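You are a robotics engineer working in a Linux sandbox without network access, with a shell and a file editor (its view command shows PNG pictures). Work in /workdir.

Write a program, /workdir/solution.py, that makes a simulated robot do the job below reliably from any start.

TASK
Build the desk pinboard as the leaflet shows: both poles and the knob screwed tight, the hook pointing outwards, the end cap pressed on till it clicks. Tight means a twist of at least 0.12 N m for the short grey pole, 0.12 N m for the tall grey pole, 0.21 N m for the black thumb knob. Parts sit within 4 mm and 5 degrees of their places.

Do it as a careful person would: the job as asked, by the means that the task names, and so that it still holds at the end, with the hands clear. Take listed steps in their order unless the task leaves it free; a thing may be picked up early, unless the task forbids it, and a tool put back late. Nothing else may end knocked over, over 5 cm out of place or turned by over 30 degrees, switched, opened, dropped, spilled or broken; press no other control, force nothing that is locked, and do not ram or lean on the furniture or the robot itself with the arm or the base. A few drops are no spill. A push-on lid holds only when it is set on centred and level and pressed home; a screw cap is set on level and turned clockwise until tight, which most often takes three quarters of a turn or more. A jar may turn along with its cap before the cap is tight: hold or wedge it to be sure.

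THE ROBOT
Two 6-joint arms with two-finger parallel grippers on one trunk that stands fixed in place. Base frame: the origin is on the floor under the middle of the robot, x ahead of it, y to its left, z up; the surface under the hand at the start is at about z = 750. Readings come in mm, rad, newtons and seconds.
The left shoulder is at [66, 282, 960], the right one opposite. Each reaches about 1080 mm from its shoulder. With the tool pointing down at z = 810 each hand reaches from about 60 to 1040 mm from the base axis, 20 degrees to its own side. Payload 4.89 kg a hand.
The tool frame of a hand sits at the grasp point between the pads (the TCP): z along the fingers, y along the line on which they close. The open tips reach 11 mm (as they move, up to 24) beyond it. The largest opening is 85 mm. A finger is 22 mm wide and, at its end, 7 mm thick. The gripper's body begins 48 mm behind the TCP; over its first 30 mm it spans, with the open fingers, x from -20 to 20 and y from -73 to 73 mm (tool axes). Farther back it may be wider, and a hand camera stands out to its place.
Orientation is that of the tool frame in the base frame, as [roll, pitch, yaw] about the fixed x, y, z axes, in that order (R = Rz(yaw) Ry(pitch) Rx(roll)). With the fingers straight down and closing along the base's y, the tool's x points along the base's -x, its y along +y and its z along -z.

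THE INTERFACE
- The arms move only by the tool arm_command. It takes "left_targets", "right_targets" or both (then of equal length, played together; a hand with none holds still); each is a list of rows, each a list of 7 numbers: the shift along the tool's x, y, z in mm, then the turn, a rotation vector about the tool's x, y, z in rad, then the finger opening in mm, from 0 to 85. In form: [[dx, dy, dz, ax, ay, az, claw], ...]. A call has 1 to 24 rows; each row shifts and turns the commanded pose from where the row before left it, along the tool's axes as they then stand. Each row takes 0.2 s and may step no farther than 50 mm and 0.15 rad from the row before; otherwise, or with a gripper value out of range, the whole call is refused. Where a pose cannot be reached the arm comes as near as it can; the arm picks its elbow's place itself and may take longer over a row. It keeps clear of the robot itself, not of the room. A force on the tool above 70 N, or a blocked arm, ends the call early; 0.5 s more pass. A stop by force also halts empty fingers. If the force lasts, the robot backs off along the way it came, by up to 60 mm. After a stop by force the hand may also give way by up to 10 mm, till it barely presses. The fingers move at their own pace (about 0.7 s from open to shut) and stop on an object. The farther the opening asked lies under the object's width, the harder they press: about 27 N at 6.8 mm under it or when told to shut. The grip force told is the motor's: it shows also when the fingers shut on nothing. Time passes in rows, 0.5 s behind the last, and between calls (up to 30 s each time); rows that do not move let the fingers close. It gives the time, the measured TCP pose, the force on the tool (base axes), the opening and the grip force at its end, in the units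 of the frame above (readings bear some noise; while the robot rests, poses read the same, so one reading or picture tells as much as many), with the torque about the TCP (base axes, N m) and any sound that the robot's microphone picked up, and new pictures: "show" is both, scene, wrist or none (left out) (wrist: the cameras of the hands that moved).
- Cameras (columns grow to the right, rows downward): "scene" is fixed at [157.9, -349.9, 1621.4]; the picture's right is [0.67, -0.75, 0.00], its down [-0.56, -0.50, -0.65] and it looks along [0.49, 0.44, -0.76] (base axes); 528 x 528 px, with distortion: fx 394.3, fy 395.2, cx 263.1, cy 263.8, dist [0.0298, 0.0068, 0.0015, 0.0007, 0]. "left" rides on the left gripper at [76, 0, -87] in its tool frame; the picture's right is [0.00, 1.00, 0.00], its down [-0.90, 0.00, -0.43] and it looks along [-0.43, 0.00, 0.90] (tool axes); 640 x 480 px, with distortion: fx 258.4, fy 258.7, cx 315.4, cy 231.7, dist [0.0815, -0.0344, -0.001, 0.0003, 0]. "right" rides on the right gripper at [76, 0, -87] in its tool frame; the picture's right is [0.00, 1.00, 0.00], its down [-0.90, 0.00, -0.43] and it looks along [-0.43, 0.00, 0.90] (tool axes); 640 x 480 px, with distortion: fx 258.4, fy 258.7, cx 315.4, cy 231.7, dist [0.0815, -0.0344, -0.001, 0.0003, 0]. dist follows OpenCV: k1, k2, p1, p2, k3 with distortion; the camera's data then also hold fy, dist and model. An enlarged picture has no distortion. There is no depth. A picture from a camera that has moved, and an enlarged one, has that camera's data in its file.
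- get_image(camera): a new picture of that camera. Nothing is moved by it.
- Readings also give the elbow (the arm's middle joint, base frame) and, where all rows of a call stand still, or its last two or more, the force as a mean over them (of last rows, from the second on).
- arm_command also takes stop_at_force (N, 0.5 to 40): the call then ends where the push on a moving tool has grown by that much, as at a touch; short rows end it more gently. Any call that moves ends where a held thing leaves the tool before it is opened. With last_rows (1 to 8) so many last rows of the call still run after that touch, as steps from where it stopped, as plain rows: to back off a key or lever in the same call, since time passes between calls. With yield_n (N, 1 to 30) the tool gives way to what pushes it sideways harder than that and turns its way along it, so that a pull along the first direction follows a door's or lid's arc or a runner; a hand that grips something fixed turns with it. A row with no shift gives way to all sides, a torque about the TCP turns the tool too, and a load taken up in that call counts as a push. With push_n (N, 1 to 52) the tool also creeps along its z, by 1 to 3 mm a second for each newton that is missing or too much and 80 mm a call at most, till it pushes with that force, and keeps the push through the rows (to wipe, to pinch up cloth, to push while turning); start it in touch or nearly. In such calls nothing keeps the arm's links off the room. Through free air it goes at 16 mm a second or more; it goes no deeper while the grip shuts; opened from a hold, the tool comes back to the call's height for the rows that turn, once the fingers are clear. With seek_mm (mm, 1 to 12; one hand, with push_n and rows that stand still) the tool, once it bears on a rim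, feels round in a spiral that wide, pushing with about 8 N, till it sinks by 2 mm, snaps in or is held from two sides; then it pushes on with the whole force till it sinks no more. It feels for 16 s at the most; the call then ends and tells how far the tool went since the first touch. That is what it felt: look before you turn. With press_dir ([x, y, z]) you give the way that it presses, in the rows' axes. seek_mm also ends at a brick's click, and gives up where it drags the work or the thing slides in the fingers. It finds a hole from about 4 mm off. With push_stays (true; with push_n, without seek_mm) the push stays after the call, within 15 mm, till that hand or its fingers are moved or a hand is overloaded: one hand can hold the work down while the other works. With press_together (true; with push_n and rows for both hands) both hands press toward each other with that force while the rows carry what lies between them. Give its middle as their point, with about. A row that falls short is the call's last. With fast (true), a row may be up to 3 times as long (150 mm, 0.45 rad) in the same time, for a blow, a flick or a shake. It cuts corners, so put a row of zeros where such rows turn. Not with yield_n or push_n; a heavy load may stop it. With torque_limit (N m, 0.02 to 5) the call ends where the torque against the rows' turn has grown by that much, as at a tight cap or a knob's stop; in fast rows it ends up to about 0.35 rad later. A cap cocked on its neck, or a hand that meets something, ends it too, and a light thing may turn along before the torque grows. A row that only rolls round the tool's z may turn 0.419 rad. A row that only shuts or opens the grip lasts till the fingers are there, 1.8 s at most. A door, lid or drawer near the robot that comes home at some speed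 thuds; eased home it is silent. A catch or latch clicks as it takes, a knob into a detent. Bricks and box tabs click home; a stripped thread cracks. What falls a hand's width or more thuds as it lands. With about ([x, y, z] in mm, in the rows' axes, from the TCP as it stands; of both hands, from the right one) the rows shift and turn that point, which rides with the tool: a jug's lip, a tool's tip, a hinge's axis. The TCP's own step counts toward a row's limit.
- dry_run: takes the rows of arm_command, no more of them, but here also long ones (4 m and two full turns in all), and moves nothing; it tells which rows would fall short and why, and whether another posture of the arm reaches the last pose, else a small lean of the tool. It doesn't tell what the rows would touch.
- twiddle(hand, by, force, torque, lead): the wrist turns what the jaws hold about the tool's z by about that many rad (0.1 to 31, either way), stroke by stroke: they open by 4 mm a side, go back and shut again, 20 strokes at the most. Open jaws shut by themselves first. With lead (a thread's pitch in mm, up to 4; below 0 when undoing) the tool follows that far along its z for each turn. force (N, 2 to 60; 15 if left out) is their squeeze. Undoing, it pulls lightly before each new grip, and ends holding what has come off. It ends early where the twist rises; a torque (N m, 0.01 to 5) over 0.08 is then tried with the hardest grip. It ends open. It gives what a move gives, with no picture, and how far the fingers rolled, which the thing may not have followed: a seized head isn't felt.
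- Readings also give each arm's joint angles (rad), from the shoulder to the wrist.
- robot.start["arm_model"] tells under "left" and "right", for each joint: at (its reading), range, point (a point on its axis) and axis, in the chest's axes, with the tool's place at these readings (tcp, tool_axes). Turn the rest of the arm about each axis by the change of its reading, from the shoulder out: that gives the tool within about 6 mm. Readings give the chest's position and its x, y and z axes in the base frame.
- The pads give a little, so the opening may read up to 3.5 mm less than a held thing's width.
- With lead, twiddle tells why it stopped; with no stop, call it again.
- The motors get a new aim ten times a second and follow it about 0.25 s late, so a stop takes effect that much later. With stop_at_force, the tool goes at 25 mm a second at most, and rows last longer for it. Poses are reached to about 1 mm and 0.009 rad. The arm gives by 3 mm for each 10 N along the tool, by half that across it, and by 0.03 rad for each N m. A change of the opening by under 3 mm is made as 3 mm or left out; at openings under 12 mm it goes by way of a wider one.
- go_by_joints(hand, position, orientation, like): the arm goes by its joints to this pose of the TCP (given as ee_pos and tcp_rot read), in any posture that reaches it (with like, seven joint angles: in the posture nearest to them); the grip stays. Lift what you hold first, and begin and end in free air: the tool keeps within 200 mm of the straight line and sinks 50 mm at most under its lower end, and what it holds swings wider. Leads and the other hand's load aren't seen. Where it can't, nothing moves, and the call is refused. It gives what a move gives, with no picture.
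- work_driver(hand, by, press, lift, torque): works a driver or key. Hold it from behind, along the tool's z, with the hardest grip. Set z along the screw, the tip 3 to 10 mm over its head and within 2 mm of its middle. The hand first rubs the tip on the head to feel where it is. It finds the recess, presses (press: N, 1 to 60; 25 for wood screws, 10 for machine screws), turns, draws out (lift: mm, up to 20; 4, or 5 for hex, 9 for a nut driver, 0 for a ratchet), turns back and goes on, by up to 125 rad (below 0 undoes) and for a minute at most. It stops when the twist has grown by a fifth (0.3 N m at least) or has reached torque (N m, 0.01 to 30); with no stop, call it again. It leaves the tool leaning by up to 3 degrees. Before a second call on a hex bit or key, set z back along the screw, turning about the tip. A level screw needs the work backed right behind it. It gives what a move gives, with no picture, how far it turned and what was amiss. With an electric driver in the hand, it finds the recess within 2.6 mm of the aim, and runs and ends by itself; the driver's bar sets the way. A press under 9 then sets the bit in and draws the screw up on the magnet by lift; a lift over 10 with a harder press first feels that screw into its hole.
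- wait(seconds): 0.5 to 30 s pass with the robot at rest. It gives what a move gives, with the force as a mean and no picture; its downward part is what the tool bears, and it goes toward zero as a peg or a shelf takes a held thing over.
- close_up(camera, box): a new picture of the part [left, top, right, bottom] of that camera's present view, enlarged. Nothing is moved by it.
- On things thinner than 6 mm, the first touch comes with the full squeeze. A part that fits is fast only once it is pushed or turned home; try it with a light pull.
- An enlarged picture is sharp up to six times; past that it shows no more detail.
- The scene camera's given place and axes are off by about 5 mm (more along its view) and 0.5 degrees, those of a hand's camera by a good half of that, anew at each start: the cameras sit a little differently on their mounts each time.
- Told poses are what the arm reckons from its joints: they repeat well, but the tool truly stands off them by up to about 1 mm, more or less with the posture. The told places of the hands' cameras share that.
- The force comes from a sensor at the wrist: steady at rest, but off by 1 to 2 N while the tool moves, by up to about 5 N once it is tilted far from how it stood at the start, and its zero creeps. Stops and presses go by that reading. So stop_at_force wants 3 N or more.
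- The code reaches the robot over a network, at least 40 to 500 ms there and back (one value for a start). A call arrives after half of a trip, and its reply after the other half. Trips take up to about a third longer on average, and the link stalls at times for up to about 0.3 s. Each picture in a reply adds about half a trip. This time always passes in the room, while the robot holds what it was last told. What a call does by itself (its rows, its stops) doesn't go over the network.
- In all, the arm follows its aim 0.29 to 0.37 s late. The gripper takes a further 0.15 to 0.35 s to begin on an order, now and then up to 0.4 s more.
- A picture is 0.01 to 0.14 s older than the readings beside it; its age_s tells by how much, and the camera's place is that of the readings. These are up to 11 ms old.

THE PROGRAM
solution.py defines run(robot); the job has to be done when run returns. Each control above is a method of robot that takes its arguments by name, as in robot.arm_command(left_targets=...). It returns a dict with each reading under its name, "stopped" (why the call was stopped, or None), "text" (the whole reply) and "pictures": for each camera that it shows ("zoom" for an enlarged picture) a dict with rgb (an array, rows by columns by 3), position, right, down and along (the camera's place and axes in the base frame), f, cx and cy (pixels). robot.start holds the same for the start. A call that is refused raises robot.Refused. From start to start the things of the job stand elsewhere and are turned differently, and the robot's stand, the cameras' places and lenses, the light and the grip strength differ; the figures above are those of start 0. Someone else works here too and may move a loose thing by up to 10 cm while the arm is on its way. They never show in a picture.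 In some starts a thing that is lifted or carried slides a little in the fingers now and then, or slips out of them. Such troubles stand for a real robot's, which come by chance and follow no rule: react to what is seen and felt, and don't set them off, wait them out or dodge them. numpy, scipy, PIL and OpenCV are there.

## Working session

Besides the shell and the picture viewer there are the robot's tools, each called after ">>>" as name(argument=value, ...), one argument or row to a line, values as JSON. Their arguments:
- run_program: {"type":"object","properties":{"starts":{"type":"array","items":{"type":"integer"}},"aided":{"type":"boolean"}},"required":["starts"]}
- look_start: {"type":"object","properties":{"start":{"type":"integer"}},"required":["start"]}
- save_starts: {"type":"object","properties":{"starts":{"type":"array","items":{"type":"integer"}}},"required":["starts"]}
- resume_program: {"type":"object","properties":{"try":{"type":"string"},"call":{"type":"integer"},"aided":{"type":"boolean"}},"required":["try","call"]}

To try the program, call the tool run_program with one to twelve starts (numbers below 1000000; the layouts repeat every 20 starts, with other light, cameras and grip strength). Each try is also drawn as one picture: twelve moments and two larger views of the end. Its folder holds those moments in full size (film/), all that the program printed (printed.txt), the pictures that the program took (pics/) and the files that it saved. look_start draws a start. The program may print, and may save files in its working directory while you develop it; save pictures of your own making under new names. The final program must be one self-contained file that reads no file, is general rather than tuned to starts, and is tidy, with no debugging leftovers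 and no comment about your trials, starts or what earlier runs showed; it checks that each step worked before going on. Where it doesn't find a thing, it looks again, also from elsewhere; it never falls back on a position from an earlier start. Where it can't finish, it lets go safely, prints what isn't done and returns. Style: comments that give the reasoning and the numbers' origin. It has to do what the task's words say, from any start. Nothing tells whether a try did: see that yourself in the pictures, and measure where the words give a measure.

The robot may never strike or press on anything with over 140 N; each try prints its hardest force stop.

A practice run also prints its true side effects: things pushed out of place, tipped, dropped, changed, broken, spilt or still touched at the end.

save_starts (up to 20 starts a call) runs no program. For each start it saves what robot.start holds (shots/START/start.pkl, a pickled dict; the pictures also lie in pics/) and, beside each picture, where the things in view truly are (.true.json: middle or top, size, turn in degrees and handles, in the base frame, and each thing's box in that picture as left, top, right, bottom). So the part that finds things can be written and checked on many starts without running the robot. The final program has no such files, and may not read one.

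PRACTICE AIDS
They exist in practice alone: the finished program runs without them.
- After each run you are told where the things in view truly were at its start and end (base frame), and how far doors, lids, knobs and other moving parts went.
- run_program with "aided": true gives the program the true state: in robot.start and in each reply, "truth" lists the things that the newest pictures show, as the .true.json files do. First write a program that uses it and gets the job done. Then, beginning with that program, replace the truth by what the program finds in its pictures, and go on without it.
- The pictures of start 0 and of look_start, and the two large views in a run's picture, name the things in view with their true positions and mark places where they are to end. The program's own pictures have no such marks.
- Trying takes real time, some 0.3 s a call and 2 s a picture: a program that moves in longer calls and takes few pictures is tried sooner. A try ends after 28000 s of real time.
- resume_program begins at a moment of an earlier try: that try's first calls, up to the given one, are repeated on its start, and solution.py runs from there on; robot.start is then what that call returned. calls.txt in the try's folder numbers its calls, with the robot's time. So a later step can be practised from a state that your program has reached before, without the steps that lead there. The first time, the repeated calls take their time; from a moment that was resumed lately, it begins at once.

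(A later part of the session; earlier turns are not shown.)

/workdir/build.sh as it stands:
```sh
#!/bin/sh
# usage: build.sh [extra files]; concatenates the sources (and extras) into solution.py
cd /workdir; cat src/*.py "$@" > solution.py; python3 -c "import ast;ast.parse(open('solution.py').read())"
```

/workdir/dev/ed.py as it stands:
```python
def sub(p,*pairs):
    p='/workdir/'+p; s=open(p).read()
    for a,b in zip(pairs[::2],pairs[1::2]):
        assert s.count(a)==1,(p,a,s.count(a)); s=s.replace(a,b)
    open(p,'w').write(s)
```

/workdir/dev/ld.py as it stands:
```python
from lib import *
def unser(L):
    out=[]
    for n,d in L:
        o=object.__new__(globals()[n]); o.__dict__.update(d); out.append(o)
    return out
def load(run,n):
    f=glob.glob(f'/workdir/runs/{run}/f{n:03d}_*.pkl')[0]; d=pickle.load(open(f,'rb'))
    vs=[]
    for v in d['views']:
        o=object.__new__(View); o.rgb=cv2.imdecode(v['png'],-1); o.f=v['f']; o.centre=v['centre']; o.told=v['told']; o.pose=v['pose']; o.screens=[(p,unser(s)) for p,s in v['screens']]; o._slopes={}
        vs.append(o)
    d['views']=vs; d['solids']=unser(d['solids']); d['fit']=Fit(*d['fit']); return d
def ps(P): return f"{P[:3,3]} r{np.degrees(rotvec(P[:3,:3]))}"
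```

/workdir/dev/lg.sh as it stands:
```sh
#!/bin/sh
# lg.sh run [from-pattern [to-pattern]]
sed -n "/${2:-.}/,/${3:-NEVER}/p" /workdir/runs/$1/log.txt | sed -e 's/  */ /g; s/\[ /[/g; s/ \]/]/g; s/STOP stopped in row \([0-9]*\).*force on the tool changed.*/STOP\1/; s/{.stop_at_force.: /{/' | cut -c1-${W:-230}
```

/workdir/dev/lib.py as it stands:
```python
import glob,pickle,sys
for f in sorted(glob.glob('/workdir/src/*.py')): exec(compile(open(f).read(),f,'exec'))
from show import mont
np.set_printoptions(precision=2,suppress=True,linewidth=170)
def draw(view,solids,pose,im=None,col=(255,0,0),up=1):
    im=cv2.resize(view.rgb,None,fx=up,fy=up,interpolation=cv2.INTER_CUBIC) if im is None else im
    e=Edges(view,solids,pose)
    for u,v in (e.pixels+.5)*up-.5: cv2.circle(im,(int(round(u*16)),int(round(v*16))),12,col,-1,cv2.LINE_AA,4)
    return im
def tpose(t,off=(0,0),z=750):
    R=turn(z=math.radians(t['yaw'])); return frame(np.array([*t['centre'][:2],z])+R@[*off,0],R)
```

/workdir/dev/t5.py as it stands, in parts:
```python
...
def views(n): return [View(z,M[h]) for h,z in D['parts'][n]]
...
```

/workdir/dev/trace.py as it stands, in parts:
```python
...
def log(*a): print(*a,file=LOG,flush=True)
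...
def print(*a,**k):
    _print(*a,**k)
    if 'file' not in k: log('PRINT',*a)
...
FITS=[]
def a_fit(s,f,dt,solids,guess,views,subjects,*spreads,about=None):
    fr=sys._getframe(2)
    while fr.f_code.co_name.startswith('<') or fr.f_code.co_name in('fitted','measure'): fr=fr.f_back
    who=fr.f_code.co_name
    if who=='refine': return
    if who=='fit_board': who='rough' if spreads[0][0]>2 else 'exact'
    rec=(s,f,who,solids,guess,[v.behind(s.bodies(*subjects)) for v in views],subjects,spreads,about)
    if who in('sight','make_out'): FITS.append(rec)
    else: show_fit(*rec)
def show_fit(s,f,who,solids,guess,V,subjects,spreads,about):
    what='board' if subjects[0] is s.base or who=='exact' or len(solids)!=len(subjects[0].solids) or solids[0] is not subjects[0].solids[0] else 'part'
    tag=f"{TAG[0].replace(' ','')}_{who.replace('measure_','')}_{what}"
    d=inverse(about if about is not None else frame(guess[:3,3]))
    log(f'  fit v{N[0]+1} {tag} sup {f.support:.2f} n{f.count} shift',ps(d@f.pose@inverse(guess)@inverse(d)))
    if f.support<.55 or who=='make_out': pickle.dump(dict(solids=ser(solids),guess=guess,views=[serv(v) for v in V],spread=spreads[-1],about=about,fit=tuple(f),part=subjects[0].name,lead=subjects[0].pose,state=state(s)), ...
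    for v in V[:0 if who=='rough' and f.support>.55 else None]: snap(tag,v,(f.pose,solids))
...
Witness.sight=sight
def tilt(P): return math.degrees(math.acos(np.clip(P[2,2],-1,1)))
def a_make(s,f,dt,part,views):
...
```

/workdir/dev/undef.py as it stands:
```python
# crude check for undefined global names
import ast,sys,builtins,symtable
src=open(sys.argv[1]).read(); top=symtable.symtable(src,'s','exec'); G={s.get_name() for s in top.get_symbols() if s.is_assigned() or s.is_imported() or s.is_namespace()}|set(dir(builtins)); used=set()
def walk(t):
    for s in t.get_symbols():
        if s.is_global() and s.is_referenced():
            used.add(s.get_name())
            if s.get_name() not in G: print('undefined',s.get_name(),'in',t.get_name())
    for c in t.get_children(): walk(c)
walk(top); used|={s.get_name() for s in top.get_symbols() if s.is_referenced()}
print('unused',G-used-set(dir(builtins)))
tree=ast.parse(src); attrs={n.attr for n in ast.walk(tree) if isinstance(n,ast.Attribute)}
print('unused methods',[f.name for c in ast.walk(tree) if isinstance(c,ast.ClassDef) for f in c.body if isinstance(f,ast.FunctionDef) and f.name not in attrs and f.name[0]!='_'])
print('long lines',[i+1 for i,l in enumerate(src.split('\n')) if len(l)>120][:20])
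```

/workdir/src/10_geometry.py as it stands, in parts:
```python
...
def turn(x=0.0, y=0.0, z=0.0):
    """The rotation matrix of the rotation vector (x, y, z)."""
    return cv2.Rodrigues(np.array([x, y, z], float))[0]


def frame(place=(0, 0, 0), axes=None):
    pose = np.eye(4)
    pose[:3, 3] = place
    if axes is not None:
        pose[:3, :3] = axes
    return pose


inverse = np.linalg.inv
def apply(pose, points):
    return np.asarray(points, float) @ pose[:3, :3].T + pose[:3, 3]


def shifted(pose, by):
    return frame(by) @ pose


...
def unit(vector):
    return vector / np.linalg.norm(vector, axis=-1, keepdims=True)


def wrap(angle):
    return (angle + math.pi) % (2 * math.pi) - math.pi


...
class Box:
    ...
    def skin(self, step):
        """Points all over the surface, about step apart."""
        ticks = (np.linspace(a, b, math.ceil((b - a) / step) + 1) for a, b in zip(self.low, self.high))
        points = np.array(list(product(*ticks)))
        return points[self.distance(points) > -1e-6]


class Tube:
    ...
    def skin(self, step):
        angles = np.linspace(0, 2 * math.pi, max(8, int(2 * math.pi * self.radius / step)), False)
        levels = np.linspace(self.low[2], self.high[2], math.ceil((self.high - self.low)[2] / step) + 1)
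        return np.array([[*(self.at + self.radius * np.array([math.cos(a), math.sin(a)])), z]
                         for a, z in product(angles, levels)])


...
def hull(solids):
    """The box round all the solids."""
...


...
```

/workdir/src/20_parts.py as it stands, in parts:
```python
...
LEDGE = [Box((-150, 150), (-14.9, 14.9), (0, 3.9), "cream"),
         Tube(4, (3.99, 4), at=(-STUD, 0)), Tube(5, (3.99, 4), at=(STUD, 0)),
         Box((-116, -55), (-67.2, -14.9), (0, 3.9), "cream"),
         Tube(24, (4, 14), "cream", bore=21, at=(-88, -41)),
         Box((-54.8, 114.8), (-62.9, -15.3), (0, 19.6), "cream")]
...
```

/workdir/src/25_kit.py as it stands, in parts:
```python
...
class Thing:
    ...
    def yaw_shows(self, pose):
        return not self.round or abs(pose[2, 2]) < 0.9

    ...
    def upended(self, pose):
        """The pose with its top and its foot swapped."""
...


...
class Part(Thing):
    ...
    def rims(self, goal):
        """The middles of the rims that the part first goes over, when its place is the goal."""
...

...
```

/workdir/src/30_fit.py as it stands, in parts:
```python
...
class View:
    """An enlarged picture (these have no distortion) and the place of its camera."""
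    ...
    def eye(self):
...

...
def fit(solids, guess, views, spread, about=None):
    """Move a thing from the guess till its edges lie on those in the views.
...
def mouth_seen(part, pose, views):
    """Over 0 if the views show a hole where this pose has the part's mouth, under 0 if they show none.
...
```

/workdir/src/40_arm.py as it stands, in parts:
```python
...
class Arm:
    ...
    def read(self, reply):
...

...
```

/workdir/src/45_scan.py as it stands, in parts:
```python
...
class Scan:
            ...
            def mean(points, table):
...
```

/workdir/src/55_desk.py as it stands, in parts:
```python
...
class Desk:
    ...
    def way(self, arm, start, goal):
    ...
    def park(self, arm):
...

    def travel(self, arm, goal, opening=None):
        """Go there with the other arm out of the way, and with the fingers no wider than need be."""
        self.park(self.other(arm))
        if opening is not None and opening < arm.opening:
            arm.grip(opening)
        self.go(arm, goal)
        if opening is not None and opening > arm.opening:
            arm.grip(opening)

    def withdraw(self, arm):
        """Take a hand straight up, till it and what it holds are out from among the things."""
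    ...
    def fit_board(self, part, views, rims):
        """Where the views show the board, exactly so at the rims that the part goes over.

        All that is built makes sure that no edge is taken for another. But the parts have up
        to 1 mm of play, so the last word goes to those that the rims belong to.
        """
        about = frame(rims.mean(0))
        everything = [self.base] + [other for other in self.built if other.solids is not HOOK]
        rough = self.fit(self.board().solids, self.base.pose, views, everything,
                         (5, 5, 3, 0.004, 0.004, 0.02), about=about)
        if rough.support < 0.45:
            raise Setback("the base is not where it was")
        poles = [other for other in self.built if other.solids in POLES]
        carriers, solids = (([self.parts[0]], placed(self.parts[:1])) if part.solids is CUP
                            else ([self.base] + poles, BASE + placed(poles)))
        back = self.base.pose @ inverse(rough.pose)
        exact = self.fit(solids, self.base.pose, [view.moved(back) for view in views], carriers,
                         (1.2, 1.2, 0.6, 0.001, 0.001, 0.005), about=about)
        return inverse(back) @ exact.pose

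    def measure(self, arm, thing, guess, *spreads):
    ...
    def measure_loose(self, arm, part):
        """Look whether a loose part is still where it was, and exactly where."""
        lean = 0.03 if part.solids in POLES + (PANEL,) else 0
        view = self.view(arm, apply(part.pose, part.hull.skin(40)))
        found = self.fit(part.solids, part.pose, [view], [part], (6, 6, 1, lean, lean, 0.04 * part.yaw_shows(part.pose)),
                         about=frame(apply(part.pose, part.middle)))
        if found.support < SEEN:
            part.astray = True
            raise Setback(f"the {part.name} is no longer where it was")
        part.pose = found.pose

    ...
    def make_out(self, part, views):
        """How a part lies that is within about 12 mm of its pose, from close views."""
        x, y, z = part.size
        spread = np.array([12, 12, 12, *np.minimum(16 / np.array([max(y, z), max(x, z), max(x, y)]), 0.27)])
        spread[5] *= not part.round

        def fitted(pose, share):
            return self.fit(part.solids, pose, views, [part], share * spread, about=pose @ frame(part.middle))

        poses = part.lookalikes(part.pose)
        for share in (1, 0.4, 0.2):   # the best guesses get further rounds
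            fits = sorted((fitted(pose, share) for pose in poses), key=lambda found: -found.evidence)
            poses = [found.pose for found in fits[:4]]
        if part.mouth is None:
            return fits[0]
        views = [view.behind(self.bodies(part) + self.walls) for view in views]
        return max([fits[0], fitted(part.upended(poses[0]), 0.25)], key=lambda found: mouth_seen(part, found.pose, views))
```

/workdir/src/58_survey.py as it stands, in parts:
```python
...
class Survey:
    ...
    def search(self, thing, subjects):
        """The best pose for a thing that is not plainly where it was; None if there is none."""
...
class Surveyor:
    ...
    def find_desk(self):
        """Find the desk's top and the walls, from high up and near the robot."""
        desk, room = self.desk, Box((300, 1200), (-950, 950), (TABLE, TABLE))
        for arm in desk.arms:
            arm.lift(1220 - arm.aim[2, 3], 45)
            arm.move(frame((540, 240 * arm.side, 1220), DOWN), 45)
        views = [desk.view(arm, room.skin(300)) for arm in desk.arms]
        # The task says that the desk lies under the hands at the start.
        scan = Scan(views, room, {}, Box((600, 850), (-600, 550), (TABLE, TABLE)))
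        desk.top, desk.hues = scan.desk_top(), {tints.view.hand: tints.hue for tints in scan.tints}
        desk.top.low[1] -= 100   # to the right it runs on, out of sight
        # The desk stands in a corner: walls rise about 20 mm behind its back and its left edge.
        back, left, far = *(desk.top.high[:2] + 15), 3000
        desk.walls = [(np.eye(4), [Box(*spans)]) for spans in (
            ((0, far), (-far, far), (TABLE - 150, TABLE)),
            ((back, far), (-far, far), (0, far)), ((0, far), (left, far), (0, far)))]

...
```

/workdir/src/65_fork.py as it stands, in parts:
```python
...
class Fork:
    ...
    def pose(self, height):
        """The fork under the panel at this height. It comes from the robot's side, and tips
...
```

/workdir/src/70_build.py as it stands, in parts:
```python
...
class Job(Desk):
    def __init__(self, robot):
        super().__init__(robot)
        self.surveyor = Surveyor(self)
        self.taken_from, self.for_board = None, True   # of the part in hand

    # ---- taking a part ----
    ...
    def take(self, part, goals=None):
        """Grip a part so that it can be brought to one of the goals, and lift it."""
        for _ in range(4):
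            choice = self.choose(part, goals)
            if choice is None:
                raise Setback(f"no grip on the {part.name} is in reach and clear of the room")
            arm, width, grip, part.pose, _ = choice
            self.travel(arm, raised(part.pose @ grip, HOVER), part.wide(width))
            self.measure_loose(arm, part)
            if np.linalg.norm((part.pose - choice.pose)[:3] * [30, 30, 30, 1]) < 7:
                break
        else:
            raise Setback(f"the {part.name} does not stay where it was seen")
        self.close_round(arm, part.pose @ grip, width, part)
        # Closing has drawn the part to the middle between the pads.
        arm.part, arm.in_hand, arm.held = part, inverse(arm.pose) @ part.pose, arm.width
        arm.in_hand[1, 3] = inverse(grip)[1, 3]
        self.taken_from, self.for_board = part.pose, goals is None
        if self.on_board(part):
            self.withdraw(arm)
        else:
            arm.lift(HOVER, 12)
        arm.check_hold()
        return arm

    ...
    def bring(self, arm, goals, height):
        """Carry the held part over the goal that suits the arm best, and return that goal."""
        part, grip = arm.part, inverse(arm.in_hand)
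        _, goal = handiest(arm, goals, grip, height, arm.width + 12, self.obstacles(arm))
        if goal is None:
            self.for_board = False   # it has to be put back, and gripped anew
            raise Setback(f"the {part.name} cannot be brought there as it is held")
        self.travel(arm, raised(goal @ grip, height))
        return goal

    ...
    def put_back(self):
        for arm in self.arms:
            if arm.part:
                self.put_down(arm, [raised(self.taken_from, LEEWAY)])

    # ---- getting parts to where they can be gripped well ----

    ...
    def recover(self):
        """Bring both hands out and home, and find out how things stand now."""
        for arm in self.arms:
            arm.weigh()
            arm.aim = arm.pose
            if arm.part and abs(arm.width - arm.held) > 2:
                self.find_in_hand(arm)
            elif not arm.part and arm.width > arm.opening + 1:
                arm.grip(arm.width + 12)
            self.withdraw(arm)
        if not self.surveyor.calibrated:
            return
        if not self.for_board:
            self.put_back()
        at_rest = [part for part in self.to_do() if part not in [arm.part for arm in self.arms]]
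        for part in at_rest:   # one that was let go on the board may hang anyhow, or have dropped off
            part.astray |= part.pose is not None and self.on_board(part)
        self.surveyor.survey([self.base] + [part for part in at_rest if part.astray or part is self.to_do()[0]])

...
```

```bash
cd /workdir && python - <<'E'
import glob,re,numpy as np,collections
D=collections.defaultdict(list)
for f in sorted(glob.glob('runs/03[1-5]*/log.txt')):
    for l in open(f):
        m=re.search(r'fit v(\d+) (\w+)_(loose|sight)_part sup (\S+)',l)
        if m: D[m[3],m[2]].append(float(m[4]))
for k in sorted(D): print(k,len(D[k]),sorted(D[k])[:12],np.median(D[k]))
E
ls runs/03[1-5]*/f*loose* | head -20
```

```text
('loose', 'cup') 21 [0.91, 0.92, 0.93, 0.93, 0.94, 0.94, 0.94, 0.94, 0.95, 0.95, 0.95, 0.95] 0.95
('loose', 'endcap') 33 [0.09, 0.61, 0.68, 0.76, 0.81, 0.82, 0.83, 0.84, 0.84, 0.84, 0.85, 0.85] 0.85
('loose', 'hook') 32 [0.02, 0.06, 0.37, 0.4, 0.42, 0.46, 0.48, 0.72, 0.78, 0.79, 0.8, 0.81] 0.85
('loose', 'knob') 28 [0.81, 0.82, 0.83, 0.84, 0.85, 0.85, 0.85, 0.86, 0.87, 0.87, 0.87, 0.88] 0.895
('loose', 'ledge') 29 [0.15, 0.19, 0.76, 0.83, 0.84, 0.86, 0.86, 0.86, 0.87, 0.87, 0.87, 0.88] 0.88
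('loose', 'panel') 25 [0.69, 0.75, 0.75, 0.77, 0.78, 0.79, 0.79, 0.8, 0.8, 0.81, 0.81, 0.81] 0.81
('loose', 'shelf') 29 [0.02, 0.04, 0.85, 0.86, 0.86, 0.87, 0.87, 0.87, 0.88, 0.88, 0.88, 0.89] 0.89
('loose', 'shortpole') 33 [0.67, 0.69, 0.7, 0.71, 0.73, 0.73, 0.73, 0.74, 0.74, 0.74, 0.74, 0.74] 0.76
('loose', 'spacer') 30 [0.09, 0.9, 0.9, 0.9, 0.91, 0.91, 0.91, 0.91, 0.91, 0.91, 0.91, 0.92] 0.925
('loose', 'start') 4 [0.93, 0.93, 0.94, 0.97] 0.935
('loose', 'tallpole') 28 [0.6, 0.62, 0.62, 0.63, 0.66, 0.67, 0.67, 0.67, 0.67, 0.68, 0.68, 0.68] 0.7
('sight', 'cup') 45 [0.6, 0.6, 0.65, 0.65, 0.66, 0.68, 0.68, 0.69, 0.69, 0.69, 0.69, 0.7] 0.76
('sight', 'endcap') 36 [0.61, 0.62, 0.63, 0.64, 0.65, 0.65, 0.65, 0.66, 0.66, 0.66, 0.66, 0.67] 0.705
('sight', 'hook') 36 [0.65, 0.67, 0.69, 0.69, 0.71, 0.74, 0.74, 0.74, 0.74, 0.78, 0.79, 0.79] 0.815
('sight', 'knob') 38 [0.51, 0.61, 0.63, 0.63, 0.64, 0.65, 0.66, 0.67, 0.69, 0.69, 0.7, 0.7] 0.75
('sight', 'ledge') 112 [0.34, 0.34, 0.38, 0.39, 0.39, 0.45, 0.45, 0.46, 0.46, 0.46, 0.46, 0.47] 0.65
('sight', 'panel') 73 [0.64, 0.68, 0.7, 0.7, 0.72, 0.72, 0.73, 0.73, 0.73, 0.73, 0.73, 0.74] 0.84
('sight', 'shelf') 42 [0.45, 0.45, 0.47, 0.47, 0.5, 0.5, 0.52, 0.53, 0.53, 0.64, 0.65, 0.68] 0.85
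('sight', 'shortpole') 61 [0.67, 0.7, 0.71, 0.71, 0.71, 0.72, 0.72, 0.72, 0.72, 0.72, 0.73, 0.73] 0.78
('sight', 'spacer') 34 [0.74, 0.75, 0.81, 0.83, 0.86, 0.86, 0.86, 0.86, 0.87, 0.87, 0.87, 0.88] 0.9
('sight', 'tallpole') 93 [0.61, 0.67, 0.67, 0.68, 0.68, 0.71, 0.71, 0.72, 0.73, 0.73, 0.73, 0.74] 0.79
runs/031_start2/f014_ledge_loose_part.pkl
runs/031_start8/f201_shelf_loose_part.pkl
runs/032_start10/f128_hook_loose_part.pkl
runs/032_start7/f483_hook_loose_part.pkl
runs/032_start7/f511_hook_loose_part.pkl
runs/032_start7/f539_hook_loose_part.pkl
runs/032_start7/f567_hook_loose_part.pkl
runs/032_start7/f595_hook_loose_part.pkl
runs/033_start41/f018_hook_loose_part.pkl
runs/033_start43/f016_shelf_loose_part.pkl
runs/033_start58/f019_spacer_loose_part.pkl
runs/035_start67/f014_ledge_loose_part.pkl
runs/035_start68/f182_endcap_loose_part.pkl
```

```bash
cd /workdir && ls runs/035_start71/pics | sed -n 25,45p; W=250 sh dev/lg.sh 035_start67 "===== ledge" | head -12
```

```text
032_zoom.json
032_zoom.png
036_zoom.json
036_zoom.png
039_zoom.json
039_zoom.png
043_zoom.json
043_zoom.png
045_zoom.json
045_zoom.png
049_zoom.json
049_zoom.png
052_zoom.json
052_zoom.png
054_zoom.json
054_zoom.png
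056_zoom.json
056_zoom.png
061_zoom.json
061_zoom.png
063_zoom.json
===== ledge t149
 choose ledge: left w48 grip [0. -39. 27.] lean 0 roll 1.25 at [649. 83. 750.] (0.6s)
 fit v14 ledge_loose_part sup 0.19 n501 shift [-10.8 -0.6 -0.] r[0. -0. 1.5]
PRINT Setback: the ledge is no longer where it was
SURVEY v15 5s missing: ['ledge'] 
 lookouts left [-59. 220. 132.] [-198. -114. 132.] (0.6s)
 fit v24 ledge_make_out_part sup 0.79 n690 shift [-0. -0. 0.] r[-0. -0. -0.]
 MADE ledge lead [639. 20. 760.] t0 -> [641. 20. 759.] t0 sup 0.79 ev 272 rival 102 mouth sunk False (2s)
EXAMINED ledge True [667.3 19.8 750.] r[-0. -0. -90.1] astray False
===== ledge t225
 choose ledge: left w48 grip [0. -39. 27.] lean 0 roll 1.15 at [667. 20. 750.] (0.5s)
 fit v26 ledge_loose_part sup 0.90 n505 shift [-0.3 0.1 0.2] r[0. 0. -0.]
```

```bash
cd /workdir && ls runs/035_start71/pics | sed -n 45,66p | tr '\n' ' '; cat > dev/t16.py <<'E'
from ld import *
import json
def rawview(run,n):
    d=json.load(open(f'/workdir/runs/{run}/pics/{n:03d}_zoom.json')); d['rgb']=cv2.imread(f'/workdir/runs/{run}/pics/{n:03d}_zoom.png')[...,::-1].copy()
    return View(d,'left',np.eye(4),[])
if __name__=='__main__':
    v=rawview('035_start71',int(sys.argv[1])); P=frame((565,31,750),turn(z=math.radians(-91)))
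    f=fit(LEDGE,P,[v],(6,6,4,0,0,.04)); print(f.support,f.count)
    for s in (-100,-60,-40,-20,-12,12,20,40,60,100):
        g=fit(LEDGE,f.pose@frame((s,0,0)),[v],(6,6,1,0,0,.04)); print(s,round(g.support,2),(g.pose-f.pose)[:3,3])
E
cd dev; python t16.py 84
```

```text
063_zoom.json 063_zoom.png 066_zoom.json 066_zoom.png 068_zoom.json 068_zoom.png 071_zoom.json 071_zoom.png 076_zoom.json 076_zoom.png 096_zoom.json 096_zoom.png 099_zoom.json 099_zoom.png 105_zoom.json 105_zoom.png 114_zoom.json 114_zoom.png 115_zoom.json 115_zoom.png 116_zoom.json 116_zoom.png Traceback (most recent call last):
  File "/workdir/dev/t16.py", line 7, in <module>
    v=rawview('035_start71',int(sys.argv[1])); P=frame((565,31,750),turn(z=math.radians(-91)))
  File "/workdir/dev/t16.py", line 4, in rawview
    d=json.load(open(f'/workdir/runs/{run}/pics/{n:03d}_zoom.json')); d['rgb']=cv2.imread(f'/workdir/runs/{run}/pics/{n:03d}_zoom.png')[...,::-1].copy()
                ~~~~^^^^^^^^^^^^^^^^^^^^^^^^^^^^^^^^^^^^^^^^^^^^^^^
FileNotFoundError: [Errno 2] No such file or directory: '/workdir/runs/035_start71/pics/084_zoom.json'
```

```bash
cd /workdir/dev; for n in 96 99 105; do python -c "
import json;print($n,json.load(open('/workdir/runs/035_start71/pics/%03d_zoom.json'%$n))['position'])"; done; python t16.py 105
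```

```text
96 [582.8, 325.7, 965.6]
99 [862.6, 236.2, 1013.5]
105 [527.6, 109.3, 919.1]
0.9013185032041621 510
-100 0.63 [  1.94 100.7    0.73]
-60 0.68 [ 1.28 57.04  0.44]
-40 0.63 [ 1.28 44.52 -0.1 ]
-20 0.58 [ 0.38 12.52 -0.06]
-12 0.66 [0.07 2.46 0.29]
12 0.9 [-0.   -0.01  0.02]
20 0.57 [ -0.28 -11.09  -0.16]
40 0.44 [ -1.23 -44.37  -0.37]
60 0.47 [ -1.7  -61.1   -0.58]
100 0.37 [  -2.99 -100.91    0.26]
```

```bash
cd /workdir && PYTHONPATH=dev python - <<'E'
from ed import sub
sub('src/55_desk.py','''        return inverse(back) @ exact.pose
''','''        # Seen end-on, edges hardly tell the board's distance, which the arm knows to 2.5 mm.
        pose, middle = inverse(back) @ exact.pose, rims.mean(0)
        ray = unit(middle - views[0].eye)
        farther = (apply(pose @ inverse(self.base.pose), middle) - middle) @ ray
        return shifted(pose, ray * (np.clip(farther, -2.5, 2.5) - farther))
''','''        view = self.view(arm, apply(part.pose, part.hull.skin(40)))
        found = self.fit(part.solids, part.pose, [view], [part], (6, 6, 1, lean, lean, 0.04 * part.yaw_shows(part.pose)),
                         about=frame(apply(part.pose, part.middle)))
''','''        spread = (6, 6, 1, lean, lean, 0.04 * part.yaw_shows(part.pose))
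        view = self.view(arm, apply(part.pose, part.hull.skin(40)))
        # The ledge's long edges would also fit if it had been moved lengthwise.
        guesses = [part.pose @ frame((x, 0, 0)) for x in (range(-108, 109, 12) if part.solids is LEDGE else [0])]
        found = max((self.fit(part.solids, guess, [view], [part], spread, about=frame(apply(guess, part.middle)))
                     for guess in guesses), key=lambda found: found.evidence)
''','''    def travel(self, arm, goal, opening=None):
''','''    def park_both(self):
        """One arm may stand in the other's way home, and then goes first."""
        for arm in sorted(self.arms, key=lambda arm: self.way(arm, arm.aim, arm.home) is None):
            self.park(arm)

    def travel(self, arm, goal, opening=None):
''','''        return max([fits[0], fitted(part.upended(poses[0]), 0.25)], key=lambda found: mouth_seen(part, found.pose, views))
''','''        ends = [fits[0], fitted(part.upended(poses[0]), 0.25)]   # where neither shows its mouth, the edges decide
        return max(ends, key=lambda found: max(mouth_seen(part, found.pose, views), -0.1))
''')
sub('src/58_survey.py','''        for arm in desk.arms:
            desk.park(arm)
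        for arm in arms:
''','''        desk.park_both()
        for arm in arms:
''')
sub('src/70_build.py','''        for arm in self.arms:
            self.withdraw(arm)
        for arm in self.arms:
            self.park(arm)
''','''        for arm in self.arms:
            self.withdraw(arm)
        self.park_both()
''','''        self.taken_from, self.for_board = None, True   # of the part in hand
''','''        self.taken_from = None    # where the part in hand lay
        self.keep_hold = False    # whether it stays in hand after a setback, for one more try
''','''        # Closing has drawn the part''','''        if part.solids is LEDGE:   # if it was moved since the last look, it may still lie between the fingers
            self.measure_loose(arm, part)
        # Closing has drawn the part''',
'self.taken_from, self.for_board = part.pose, goals is None','self.taken_from, self.keep_hold = part.pose, goals is None',
'''            self.for_board = False   # it has to be put back, and gripped anew
''','',
'''        if not self.for_board:
            self.put_back()
''','''        if not self.keep_hold:
            self.put_back()
        self.keep_hold = False
''')
sub('dev/trace.py',"if who in('sight','make_out'): FITS.append(rec)","if who in('sight','make_out','measure_loose'): FITS.append(rec)",
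"def tilt(P):","""_loose=Desk.measure_loose
def measure_loose(s,*a):
    FITS.clear()
    try: return _loose(s,*a)
    finally:
        if FITS: show_fit(*max(FITS,key=lambda r:r[1].evidence))
Desk.measure_loose=measure_loose
def tilt(P):""")
E
sed -i 's/^def wrap(angle):$/@@DEL/' src/10_geometry.py && python - <<'E'
s=open('/workdir/src/10_geometry.py').read()
a=s.index('@@DEL'); b=s.index('# =====',a)
open('/workdir/src/10_geometry.py','w').write(s[:a]+s[b:])
E
sed -n 55,68p src/10_geometry.py; for r in 68 69 70; do echo "--- $r"; W=200 sh dev/lg.sh 035_start$r | grep "PLAN\|PRINT\|MADE\|relocate\|FAKE\|DROPPED\|REGRIP\|INSPECT\|SURVEY"; done
```

```text
def rotvec(axes):
    return Rotation.from_matrix(axes).as_rotvec()


def heading(pose):
    return math.atan2(pose[1, 0], pose[0, 0])


def unit(vector):
    return vector / np.linalg.norm(vector, axis=-1, keepdims=True)


# ======================================================================================
--- 68
PLAN drop {np.str_('knob'), np.str_('short pole'), np.str_('end cap')} slide {np.str_('tall pole')}
SURVEY v1 2s missing: [] 
SURVEY v5 25s missing: [] 
 INSPECT ledge [-0.6 -1.4 0.1] r[0.1 0. -0.2]
 DROPPED at [653. -80. 928.]
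 REGRIP
 INSPECT short pole [0.1 -0.1 0.5] r[-0.7 0.3 0.]
 FAKE SLIDE 11
 REGRIP
 INSPECT tall pole [0. 0.2 0.4] r[-0.6 0. -0.]
 INSPECT panel [0.9 0.8 -0.4] r[-0.9 -0. -0.4]
 INSPECT spacer [0.3 0.5 -0.] r[0.1 -0.4 -0.]
 INSPECT hook [0.8 0.1 1.3] r[-0.8 -5.7 0.5]
PRINT Setback: the end cap is no longer where it was
SURVEY v183 6s missing: ['end cap'] 
 MADE end cap lead [439. -180. 760.] t0 -> [439. -179. 760.] t0 sup 0.81 ev 88 rival 64 mouth [0.0, -0.4] sunk False (2s)
 DROPPED at [479. -160. 965.]
PRINT Setback: the end cap has slipped out of its grip
SURVEY v195 6s missing: ['end cap'] 
 MADE end cap lead [645. -421. 775.] t0 -> [642. -422. 770.] t30 sup 0.66 ev 31 rival 56 mouth [0.0, -0.18] sunk True (2s)
 MADE end cap lead [464. -353. 768.] t92 -> [465. -353. 762.] t97 sup 0.76 ev 97 rival 71 mouth [0.2, -0.24] sunk False (2s)
 MADE end cap lead [660. -273. 760.] t0 -> [660. -270. 760.] t0 sup 0.75 ev 75 rival 55 mouth [0.0, -0.33] sunk False (2s)
relocate end cap 18 True 11s
 INSPECT end cap [-0.3 -0. 0.6] r[-0.5 0.6 -0.]
 INSPECT shelf [-0.3 -0.5 0.4] r[-0.1 -0.1 -0.]
 DROPPED at [597. -344. 1022.]
PRINT Setback: the knob has slipped out of its grip
SURVEY v246 5s missing: ['knob'] 
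 MADE knob lead [408. -349. 760.] t0 -> [408. -350. 761.] t178 sup 0.82 ev 150 rival 90 mouth sunk False (2s)
relocate knob 18 False 0s
 MADE knob lead [653. -330. 766.] t90 -> [654. -332. 765.] t82 sup 0.82 ev 113 rival 68 mouth sunk False (2s)
relocate knob 54 True 20s
 MADE knob lead [664. -330. 760.] t0 -> [662. -331. 760.] t0 sup 0.89 ev 153 rival 21 mouth sunk False (3s)
relocate knob 18 True 8s
 INSPECT knob [0.5 0.3 0.2] r[-0.4 -0.5 -0.]
 INSPECT cup [0.6 -0.7 0.] r[-0.3 0. 0.]
 INSPECT hook [0.8 -0.1 1.2] r[-0. -2.5 -0.1]
PRINT The pinboard is built.
--- 69
PLAN drop {np.str_('spacer'), np.str_('knob'), np.str_('shelf')} slide {np.str_('short pole')}
SURVEY v1 2s missing: [] 
SURVEY v5 22s missing: [] 
 INSPECT ledge [-0.2 0.9 -0.] r[0.1 -0.1 0.]
 FAKE SLIDE 12
 REGRIP
 INSPECT short pole [-0.2 -0.3 0.5] r[0.3 0.1 0.]
 REGRIP
 INSPECT tall pole [0.3 -0.2 0.6] r[0.1 -0.1 -0.]
 INSPECT panel [0.6 -0.5 -0.2] r[-0.3 -0. 0.4]
 DROPPED at [687. -183. 849.]
PRINT Setback: the spacer has slipped out of its grip
SURVEY v133 6s missing: ['spacer'] 
 MADE spacer lead [680. -226. 764.] t90 -> [680. -224. 762.] t90 sup 0.96 ev 143 rival 143 mouth sunk False (2s)
 MADE spacer lead [592. -189. 773.] t0 -> [592. -190. 772.] t180 sup 0.98 ev 191 rival 191 mouth sunk False (2s)
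relocate spacer 18 True 16s
 INSPECT spacer [-0.2 0.7 0.] r[0.3 -0.3 0.]
 INSPECT hook [0.4 0.1 1.3] r[-0.6 -5.1 0.7]
 INSPECT end cap [-0.1 0.2 0.5] r[0.3 -0.1 0.]
 DROPPED at [556. 385. 1031.]
PRINT Setback: the shelf has slipped out of its grip
SURVEY v199 5s missing: ['shelf'] 
 MADE shelf lead [552. 387. 762.] t0 -> [554. 387. 761.] t0 sup 0.94 ev 274 rival 187 mouth sunk False (3s)
 INSPECT shelf [-0.1 0.1 0.3] r[0. 0.1 0.]
PRINT Setback: the fingers did not close on the knob
SURVEY v228 6s missing: [] knob [566.6 -397.5 750.] r[0. 0. -1.4]
 DROPPED at [633. -227. 1023.]
PRINT Setback: the knob has slipped out of its grip
SURVEY v238 5s missing: ['knob'] 
 MADE knob lead [600. -309. 760.] t0 -> [600. -309. 760.] t0 sup 0.90 ev 143 rival 29 mouth sunk False (2s)
 REGRIP
 INSPECT knob [-0.1 0. -0.2] r[0.3 0.1 -0.]
 INSPECT cup [0.1 -0.3 0.3] r[0. 0. 0.]
 INSPECT hook [0.1 -0.2 1.1] r[-2.4 -2.5 -0.7]
PRINT The pinboard is built.
--- 70
PLAN drop {np.str_('knob'), np.str_('spacer'), np.str_('end cap')} slide {np.str_('cup')}
SURVEY v1 3s missing: [] 
SURVEY v5 26s missing: ['leaflet'] 
 INSPECT ledge [-0.2 -1.3 0.1] r[0.1 0. -0.2]
 REGRIP
 INSPECT short pole [0.1 -0.1 0.6] r[-0.1 0.4 -0.]
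 REGRIP
 INSPECT tall pole [-0.1 0.4 0.5] r[-0.4 -0.1 0.]
 INSPECT panel [-0.3 -1.1 0.5] r[-0.2 0.1 0.1]
 DROPPED at [637. -420. 1025.]
PRINT Setback: the spacer has slipped out of its grip
SURVEY v123 9s missing: ['spacer'] 
 MADE spacer lead [707. -397. 765.] t89 -> [708. -396. 763.] t90 sup 0.87 ev 131 rival 131 mouth sunk False (2s)
relocate spacer 18 False 27s
 MADE spacer lead [804. -354. 762.] t90 -> [805. -355. 763.] t90 sup 0.88 ev 118 rival 118 mouth sunk False (2s)
relocate spacer 54 True 26s
 MADE spacer lead [804. -354. 773.] t0 -> [803. -354. 774.] t1 sup 0.85 ev 136 rival 137 mouth sunk False (2s)
relocate spacer 18 True 13s
 INSPECT spacer [-0.2 -0.2 -0.2] r[0.4 -0.2 -0.]
 INSPECT hook [-0.2 0.1 1.1] r[-0.6 -3. -0.1]
 DROPPED at [634. -160. 964.]
PRINT Setback: the end cap has slipped out of its grip
SURVEY v175 6s missing: ['end cap'] 
 MADE end cap lead [637. -102. 760.] t0 -> [638. -102. 761.] t179 sup 0.85 ev 141 rival 92 mouth [0.36, 0.0] sunk False (2s)
relocate end cap 18 False 0s
 MADE end cap lead [569. -150. 762.] t90 -> [555. -137. 761.] t179 sup 0.82 ev 138 rival 84 mouth [0.4] sunk False (2s)
relocate end cap 54 True 11s
relocate end cap 18 False 0s
 MADE end cap lead [556. -137. 762.] t90 -> [559. -132. 762.] t97 sup 0.70 ev 80 rival 45 mouth [0.12, -0.24] sunk False (2s)
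relocate end cap 54 True 13s
 MADE end cap lead [560. -142. 760.] t0 -> [559. -141. 761.] t1 sup 0.69 ev 61 rival 33 mouth [0.0, -0.31] sunk False (2s)
relocate end cap 18 True 11s
 INSPECT end cap [0.3 0. 0.9] r[-1. -0.4 0.]
 INSPECT shelf [-0.2 -0.8 0.5] r[0.3 0.2 -0.]
 DROPPED at [737. -190. 1022.]
PRINT Setback: the knob has slipped out of its grip
SURVEY v230 5s missing: ['knob'] 
 MADE knob lead [736. -190. 760.] t0 -> [738. -189. 761.] t0 sup 0.89 ev 144 rival 16 mouth sunk False (2s)
 INSPECT knob [0.3 0.4 0.3] r[-0.1 -0.4 -0.]
 FAKE SLIDE 11
 INSPECT cup [0.8 -0.3 0.7] r[0. -0.2 -0.]
 INSPECT hook [0.3 0. 1.2] r[-0.6 -2.6 -0.6]
PRINT The pinboard is built.
```

```bash
cd /workdir && for f in runs/0{28,29,30,31,32,34,35}*/log.txt; do [ -f $f ] && python - $f <<'E'
import sys,re
L=open(sys.argv[1]).read().split('\n')
for i,l in enumerate(L):
    if 'PRINT Setback' in l and 'slipped' in l and not any('DROPPED' in x for x in L[i-3:i]):
        shut=[x for x in L[:i] if '[shut]' in x][-1]
        print(sys.argv[1][5:17],l[15:45],'|',re.sub(r'\s+',' ',shut)[:40],'|',re.sub(r'\s+',' ',L[i-1])[:150])
E
done; grep -l "slipped" runs/0{1,2}*/printed.txt runs/03{0,1}*/printed.txt 2>/dev/null | head -30
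```

```text
031_start8/l the hook has slipped out of it |  [shut] t930 p[499.5 495.9 767.9] F[-1.2 |  [left n39 {} miss605.1] t936 p[497.1 479.9 956.2] F[-0.5 0.6 0.5] T[-0.07 -0.11 -0.04] w30.8 rel [566.4 13.4 50.3] r[ -0.3 0.2 -128.9] STOP stopped i
032_start4/l the hook has slipped out of it |  [shut] t1426 p[667.2 553.3 770.6] F[0.1 |  [left n20 {} miss130.0] t1432 p[728.6 418.7 957.4] F[-0.2 0.1 0.1] T[-0.03 -0.01 0.03] w4.0 rel [-127. -30.6 49.6] r[-2.2 -1.1 44. ] STOP stopped in 
032_start4/l the shelf has slipped out of i |  [shut] t1883 p[670.4 422.5 784.2] F[0.6 |  [left n6 {} miss0.2] t1885 p[670.4 422.5 839.3] F[ 0.2 0.2 -0.1] T[-0.04 0.02 0.01] w0.0 rel [-420.5 -102.5 -127.2] r[ 0. -0. 105.3] STOP stopped in 
032_start4/l the shelf has slipped out of i |  [shut] t1977 p[670.1 422.4 784.2] F[0.1 |  [left n30 {} miss404.9] t1982 p[ 678.4 394. 1053.9] F[0.2 0.3 0.4] T[-0.04 0.02 0.03] w0.0 rel [-391.5 -96. 87.4] r[ 0.4 -0.1 103.3] STOP stopped in 
032_start7/l the hook has slipped out of it |  [shut] t1732 p[754.2 471.6 779.3] F[1.3 |  [left n25 {} miss251.2] t1736 p[757.8 418.1 859.2] F[0.6 1.4 1.2] T[-0.25 0.11 0.01] w0.0 rel [-229.7 5. -57.6] r[-12.3 7.4 145.9] STOP stopped in ro
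034_start61/ the end cap has slipped out of |  [shut] t1543 p[428.1 -67.8 782.2] F[ 0. |  [right n29 {'stop_at_force': 6} miss21.0] t1555 p[460.7 -69.5 783.6] F[ 1. -0.6 0.5] T[ 0.07 0.01 -0.09] w0.0 rel [ 374.6 -125. -136.1] r[ -0.2 0.5 -
034_start65/ the ledge has slipped out of i |  [shut] t159 p[516.7 58.7 777.6] F[ 1. 0 |  [left n23 {'stop_at_force': 6} miss31.5] t507 p[632.9 73.9 839.4] F[-0.1 -0.3 -1. ] T[ 0.04 -0.01 0.01] w35.7 rel [-0.4 -0.5 48.4] r[-0.2 -0.1 -0.1] 
runs/014_start4/printed.txt
runs/031_start8/printed.txt
```

```bash
cd /workdir && python - <<'E'
import glob,re,numpy as np,collections
over={'ledge':72,'short pole':38,'tall pole':38,'panel':212.5,'spacer':92.5,'hook':50,'end cap':34,'shelf':47.5,'knob':38.5,'cup':35}
n=collections.Counter()
for f in sorted(glob.glob('runs/0[23]*/log.txt')):
    fake=False
    for l in open(f):
        if 'FAKE' in l: fake=True
        if '[shut]' in l and ' w0.0' not in l: pass
        m=re.search(r'SIGHT ([a-z ]+) \[([^\]]*)\] r\[([^\]]*)\]',l)
        if m:
            p=np.array(m[2].split(),float); r=np.array(m[3].split(),float); n[m[1]]+=1
            if not fake and (abs(p[2]-over[m[1]])>2.5 or np.hypot(*r[:2])>3): print(f[5:17],m[1],(p-[0,0,over[m[1]]]).round(1),r)
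            fake=False
print(n)
E
```

```text
  File "<stdin>", line 12, in <module>
KeyError: 'rel'
```

```bash
cd /workdir && python - <<'E'
import glob,re,numpy as np,collections
over={'ledge':72,'short pole':38,'tall pole':38,'panel':212.5,'spacer':92.5,'hook':50,'end cap':34,'shelf':47.5,'knob':38.5,'cup':35}
n=collections.Counter()
for f in sorted(glob.glob('runs/03*/log.txt')):
    fake=False
    for l in open(f):
        if 'FAKE' in l: fake=True
        m=re.search(r'SIGHT ([a-z ]+) \[([^\]]*)\] r\[([^\]]*)\]',l)
        if m and m[1] in over:
            p=np.array(m[2].split(),float); r=np.array(m[3].split(),float); n[m[1]]+=1
            if not fake and (abs(p[2]-over[m[1]])>2.5 or np.hypot(*r[:2])>3): print(f[5:17],m[1],(p-[0,0,over[m[1]]]).round(1),r)
            fake=False
print(n)
E
```

```text
031_start0/l short pole [2.1 2.  4.9] [6.0e-01 1.0e-01 1.2e+02]
031_start2/l spacer [-0.4  2.5  3.5] [  0.8  -0.5 104.8]
032_start4/l ledge [ 0.1  0.3 -4.4] [-0.1  0.3  0. ]
032_start4/l shelf [-0.4 -2.2 -4.5] [ 0.2  0.1 75. ]
032_start7/l tall pole [-1.7 11.6  4. ] [  0.3   0.4 104.9]
032_start7/l tall pole [-3.4  8.4 -0.4] [  3.   -1.7 105. ]
032_start7/l tall pole [-3.2  8.1 -1.3] [  3.2  -2.  105. ]
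032_start7/l tall pole [-4.2  8.1 -0.9] [  3.2  -1.8 105.1]
032_start7/l tall pole [-1.7  9.  -0.8] [  6.1  -4.3 105. ]
032_start7/l tall pole [-2.   7.1 -1.1] [  4.9  -3.4 105. ]
032_start7/l tall pole [-11.2 -13.6  11.1] [-3.   6.3 45.2]
032_start7/l tall pole [-10.9 -13.   14.9] [-3.5  6.5 45.3]
032_start7/l tall pole [-12.3 -13.7   5.1] [-2.8  6.5 44.8]
032_start7/l tall pole [-12.3 -13.    4.3] [-3.5  7.5 44.8]
032_start7/l tall pole [-11.7 -10.4   4.6] [-5.9 14.2 44.7]
032_start7/l tall pole [-13.1 -10.9   5. ] [-2.4  6.8 45.2]
032_start7/l tall pole [-13.4 -10.8   5.6] [-2.   7.  44.9]
032_start7/l tall pole [  4.9 -20.3 -15.4] [ -7.3   5.5 104.8]
032_start7/l tall pole [  0.1   0.5 -12.9] [ -0.3   0.  104.9]
032_start7/l panel [-1.3  1.8 -5.3] [0.4 3.7 0.6]
034_start61/ tall pole [-3.5 -6.8 -1.9] [ -2.4   3.7 120.1]
035_start68/ short pole [  0.1   0.2 -16.1] [ -0.2  -0.1 -90.1]
Counter({'ledge': 84, 'tall pole': 72, 'panel': 55, 'short pole': 40, 'shelf': 26, 'knob': 21, 'end cap': 20, 'hook': 19, 'spacer': 17, 'cup': 17})
```

```bash
cd /workdir
./build.sh dev/trace.py && python dev/undef.py solution.py
```

```text
unused {'DUMP', 'traceback', 'run'}
unused methods []
long lines [1670, 2364, 2369, 2372, 2374, 2376, 2390, 2403, 2407, 2414, 2428, 2429, 2435, 2436, 2438, 2441, 2449, 2453, 2454, 2455]
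```

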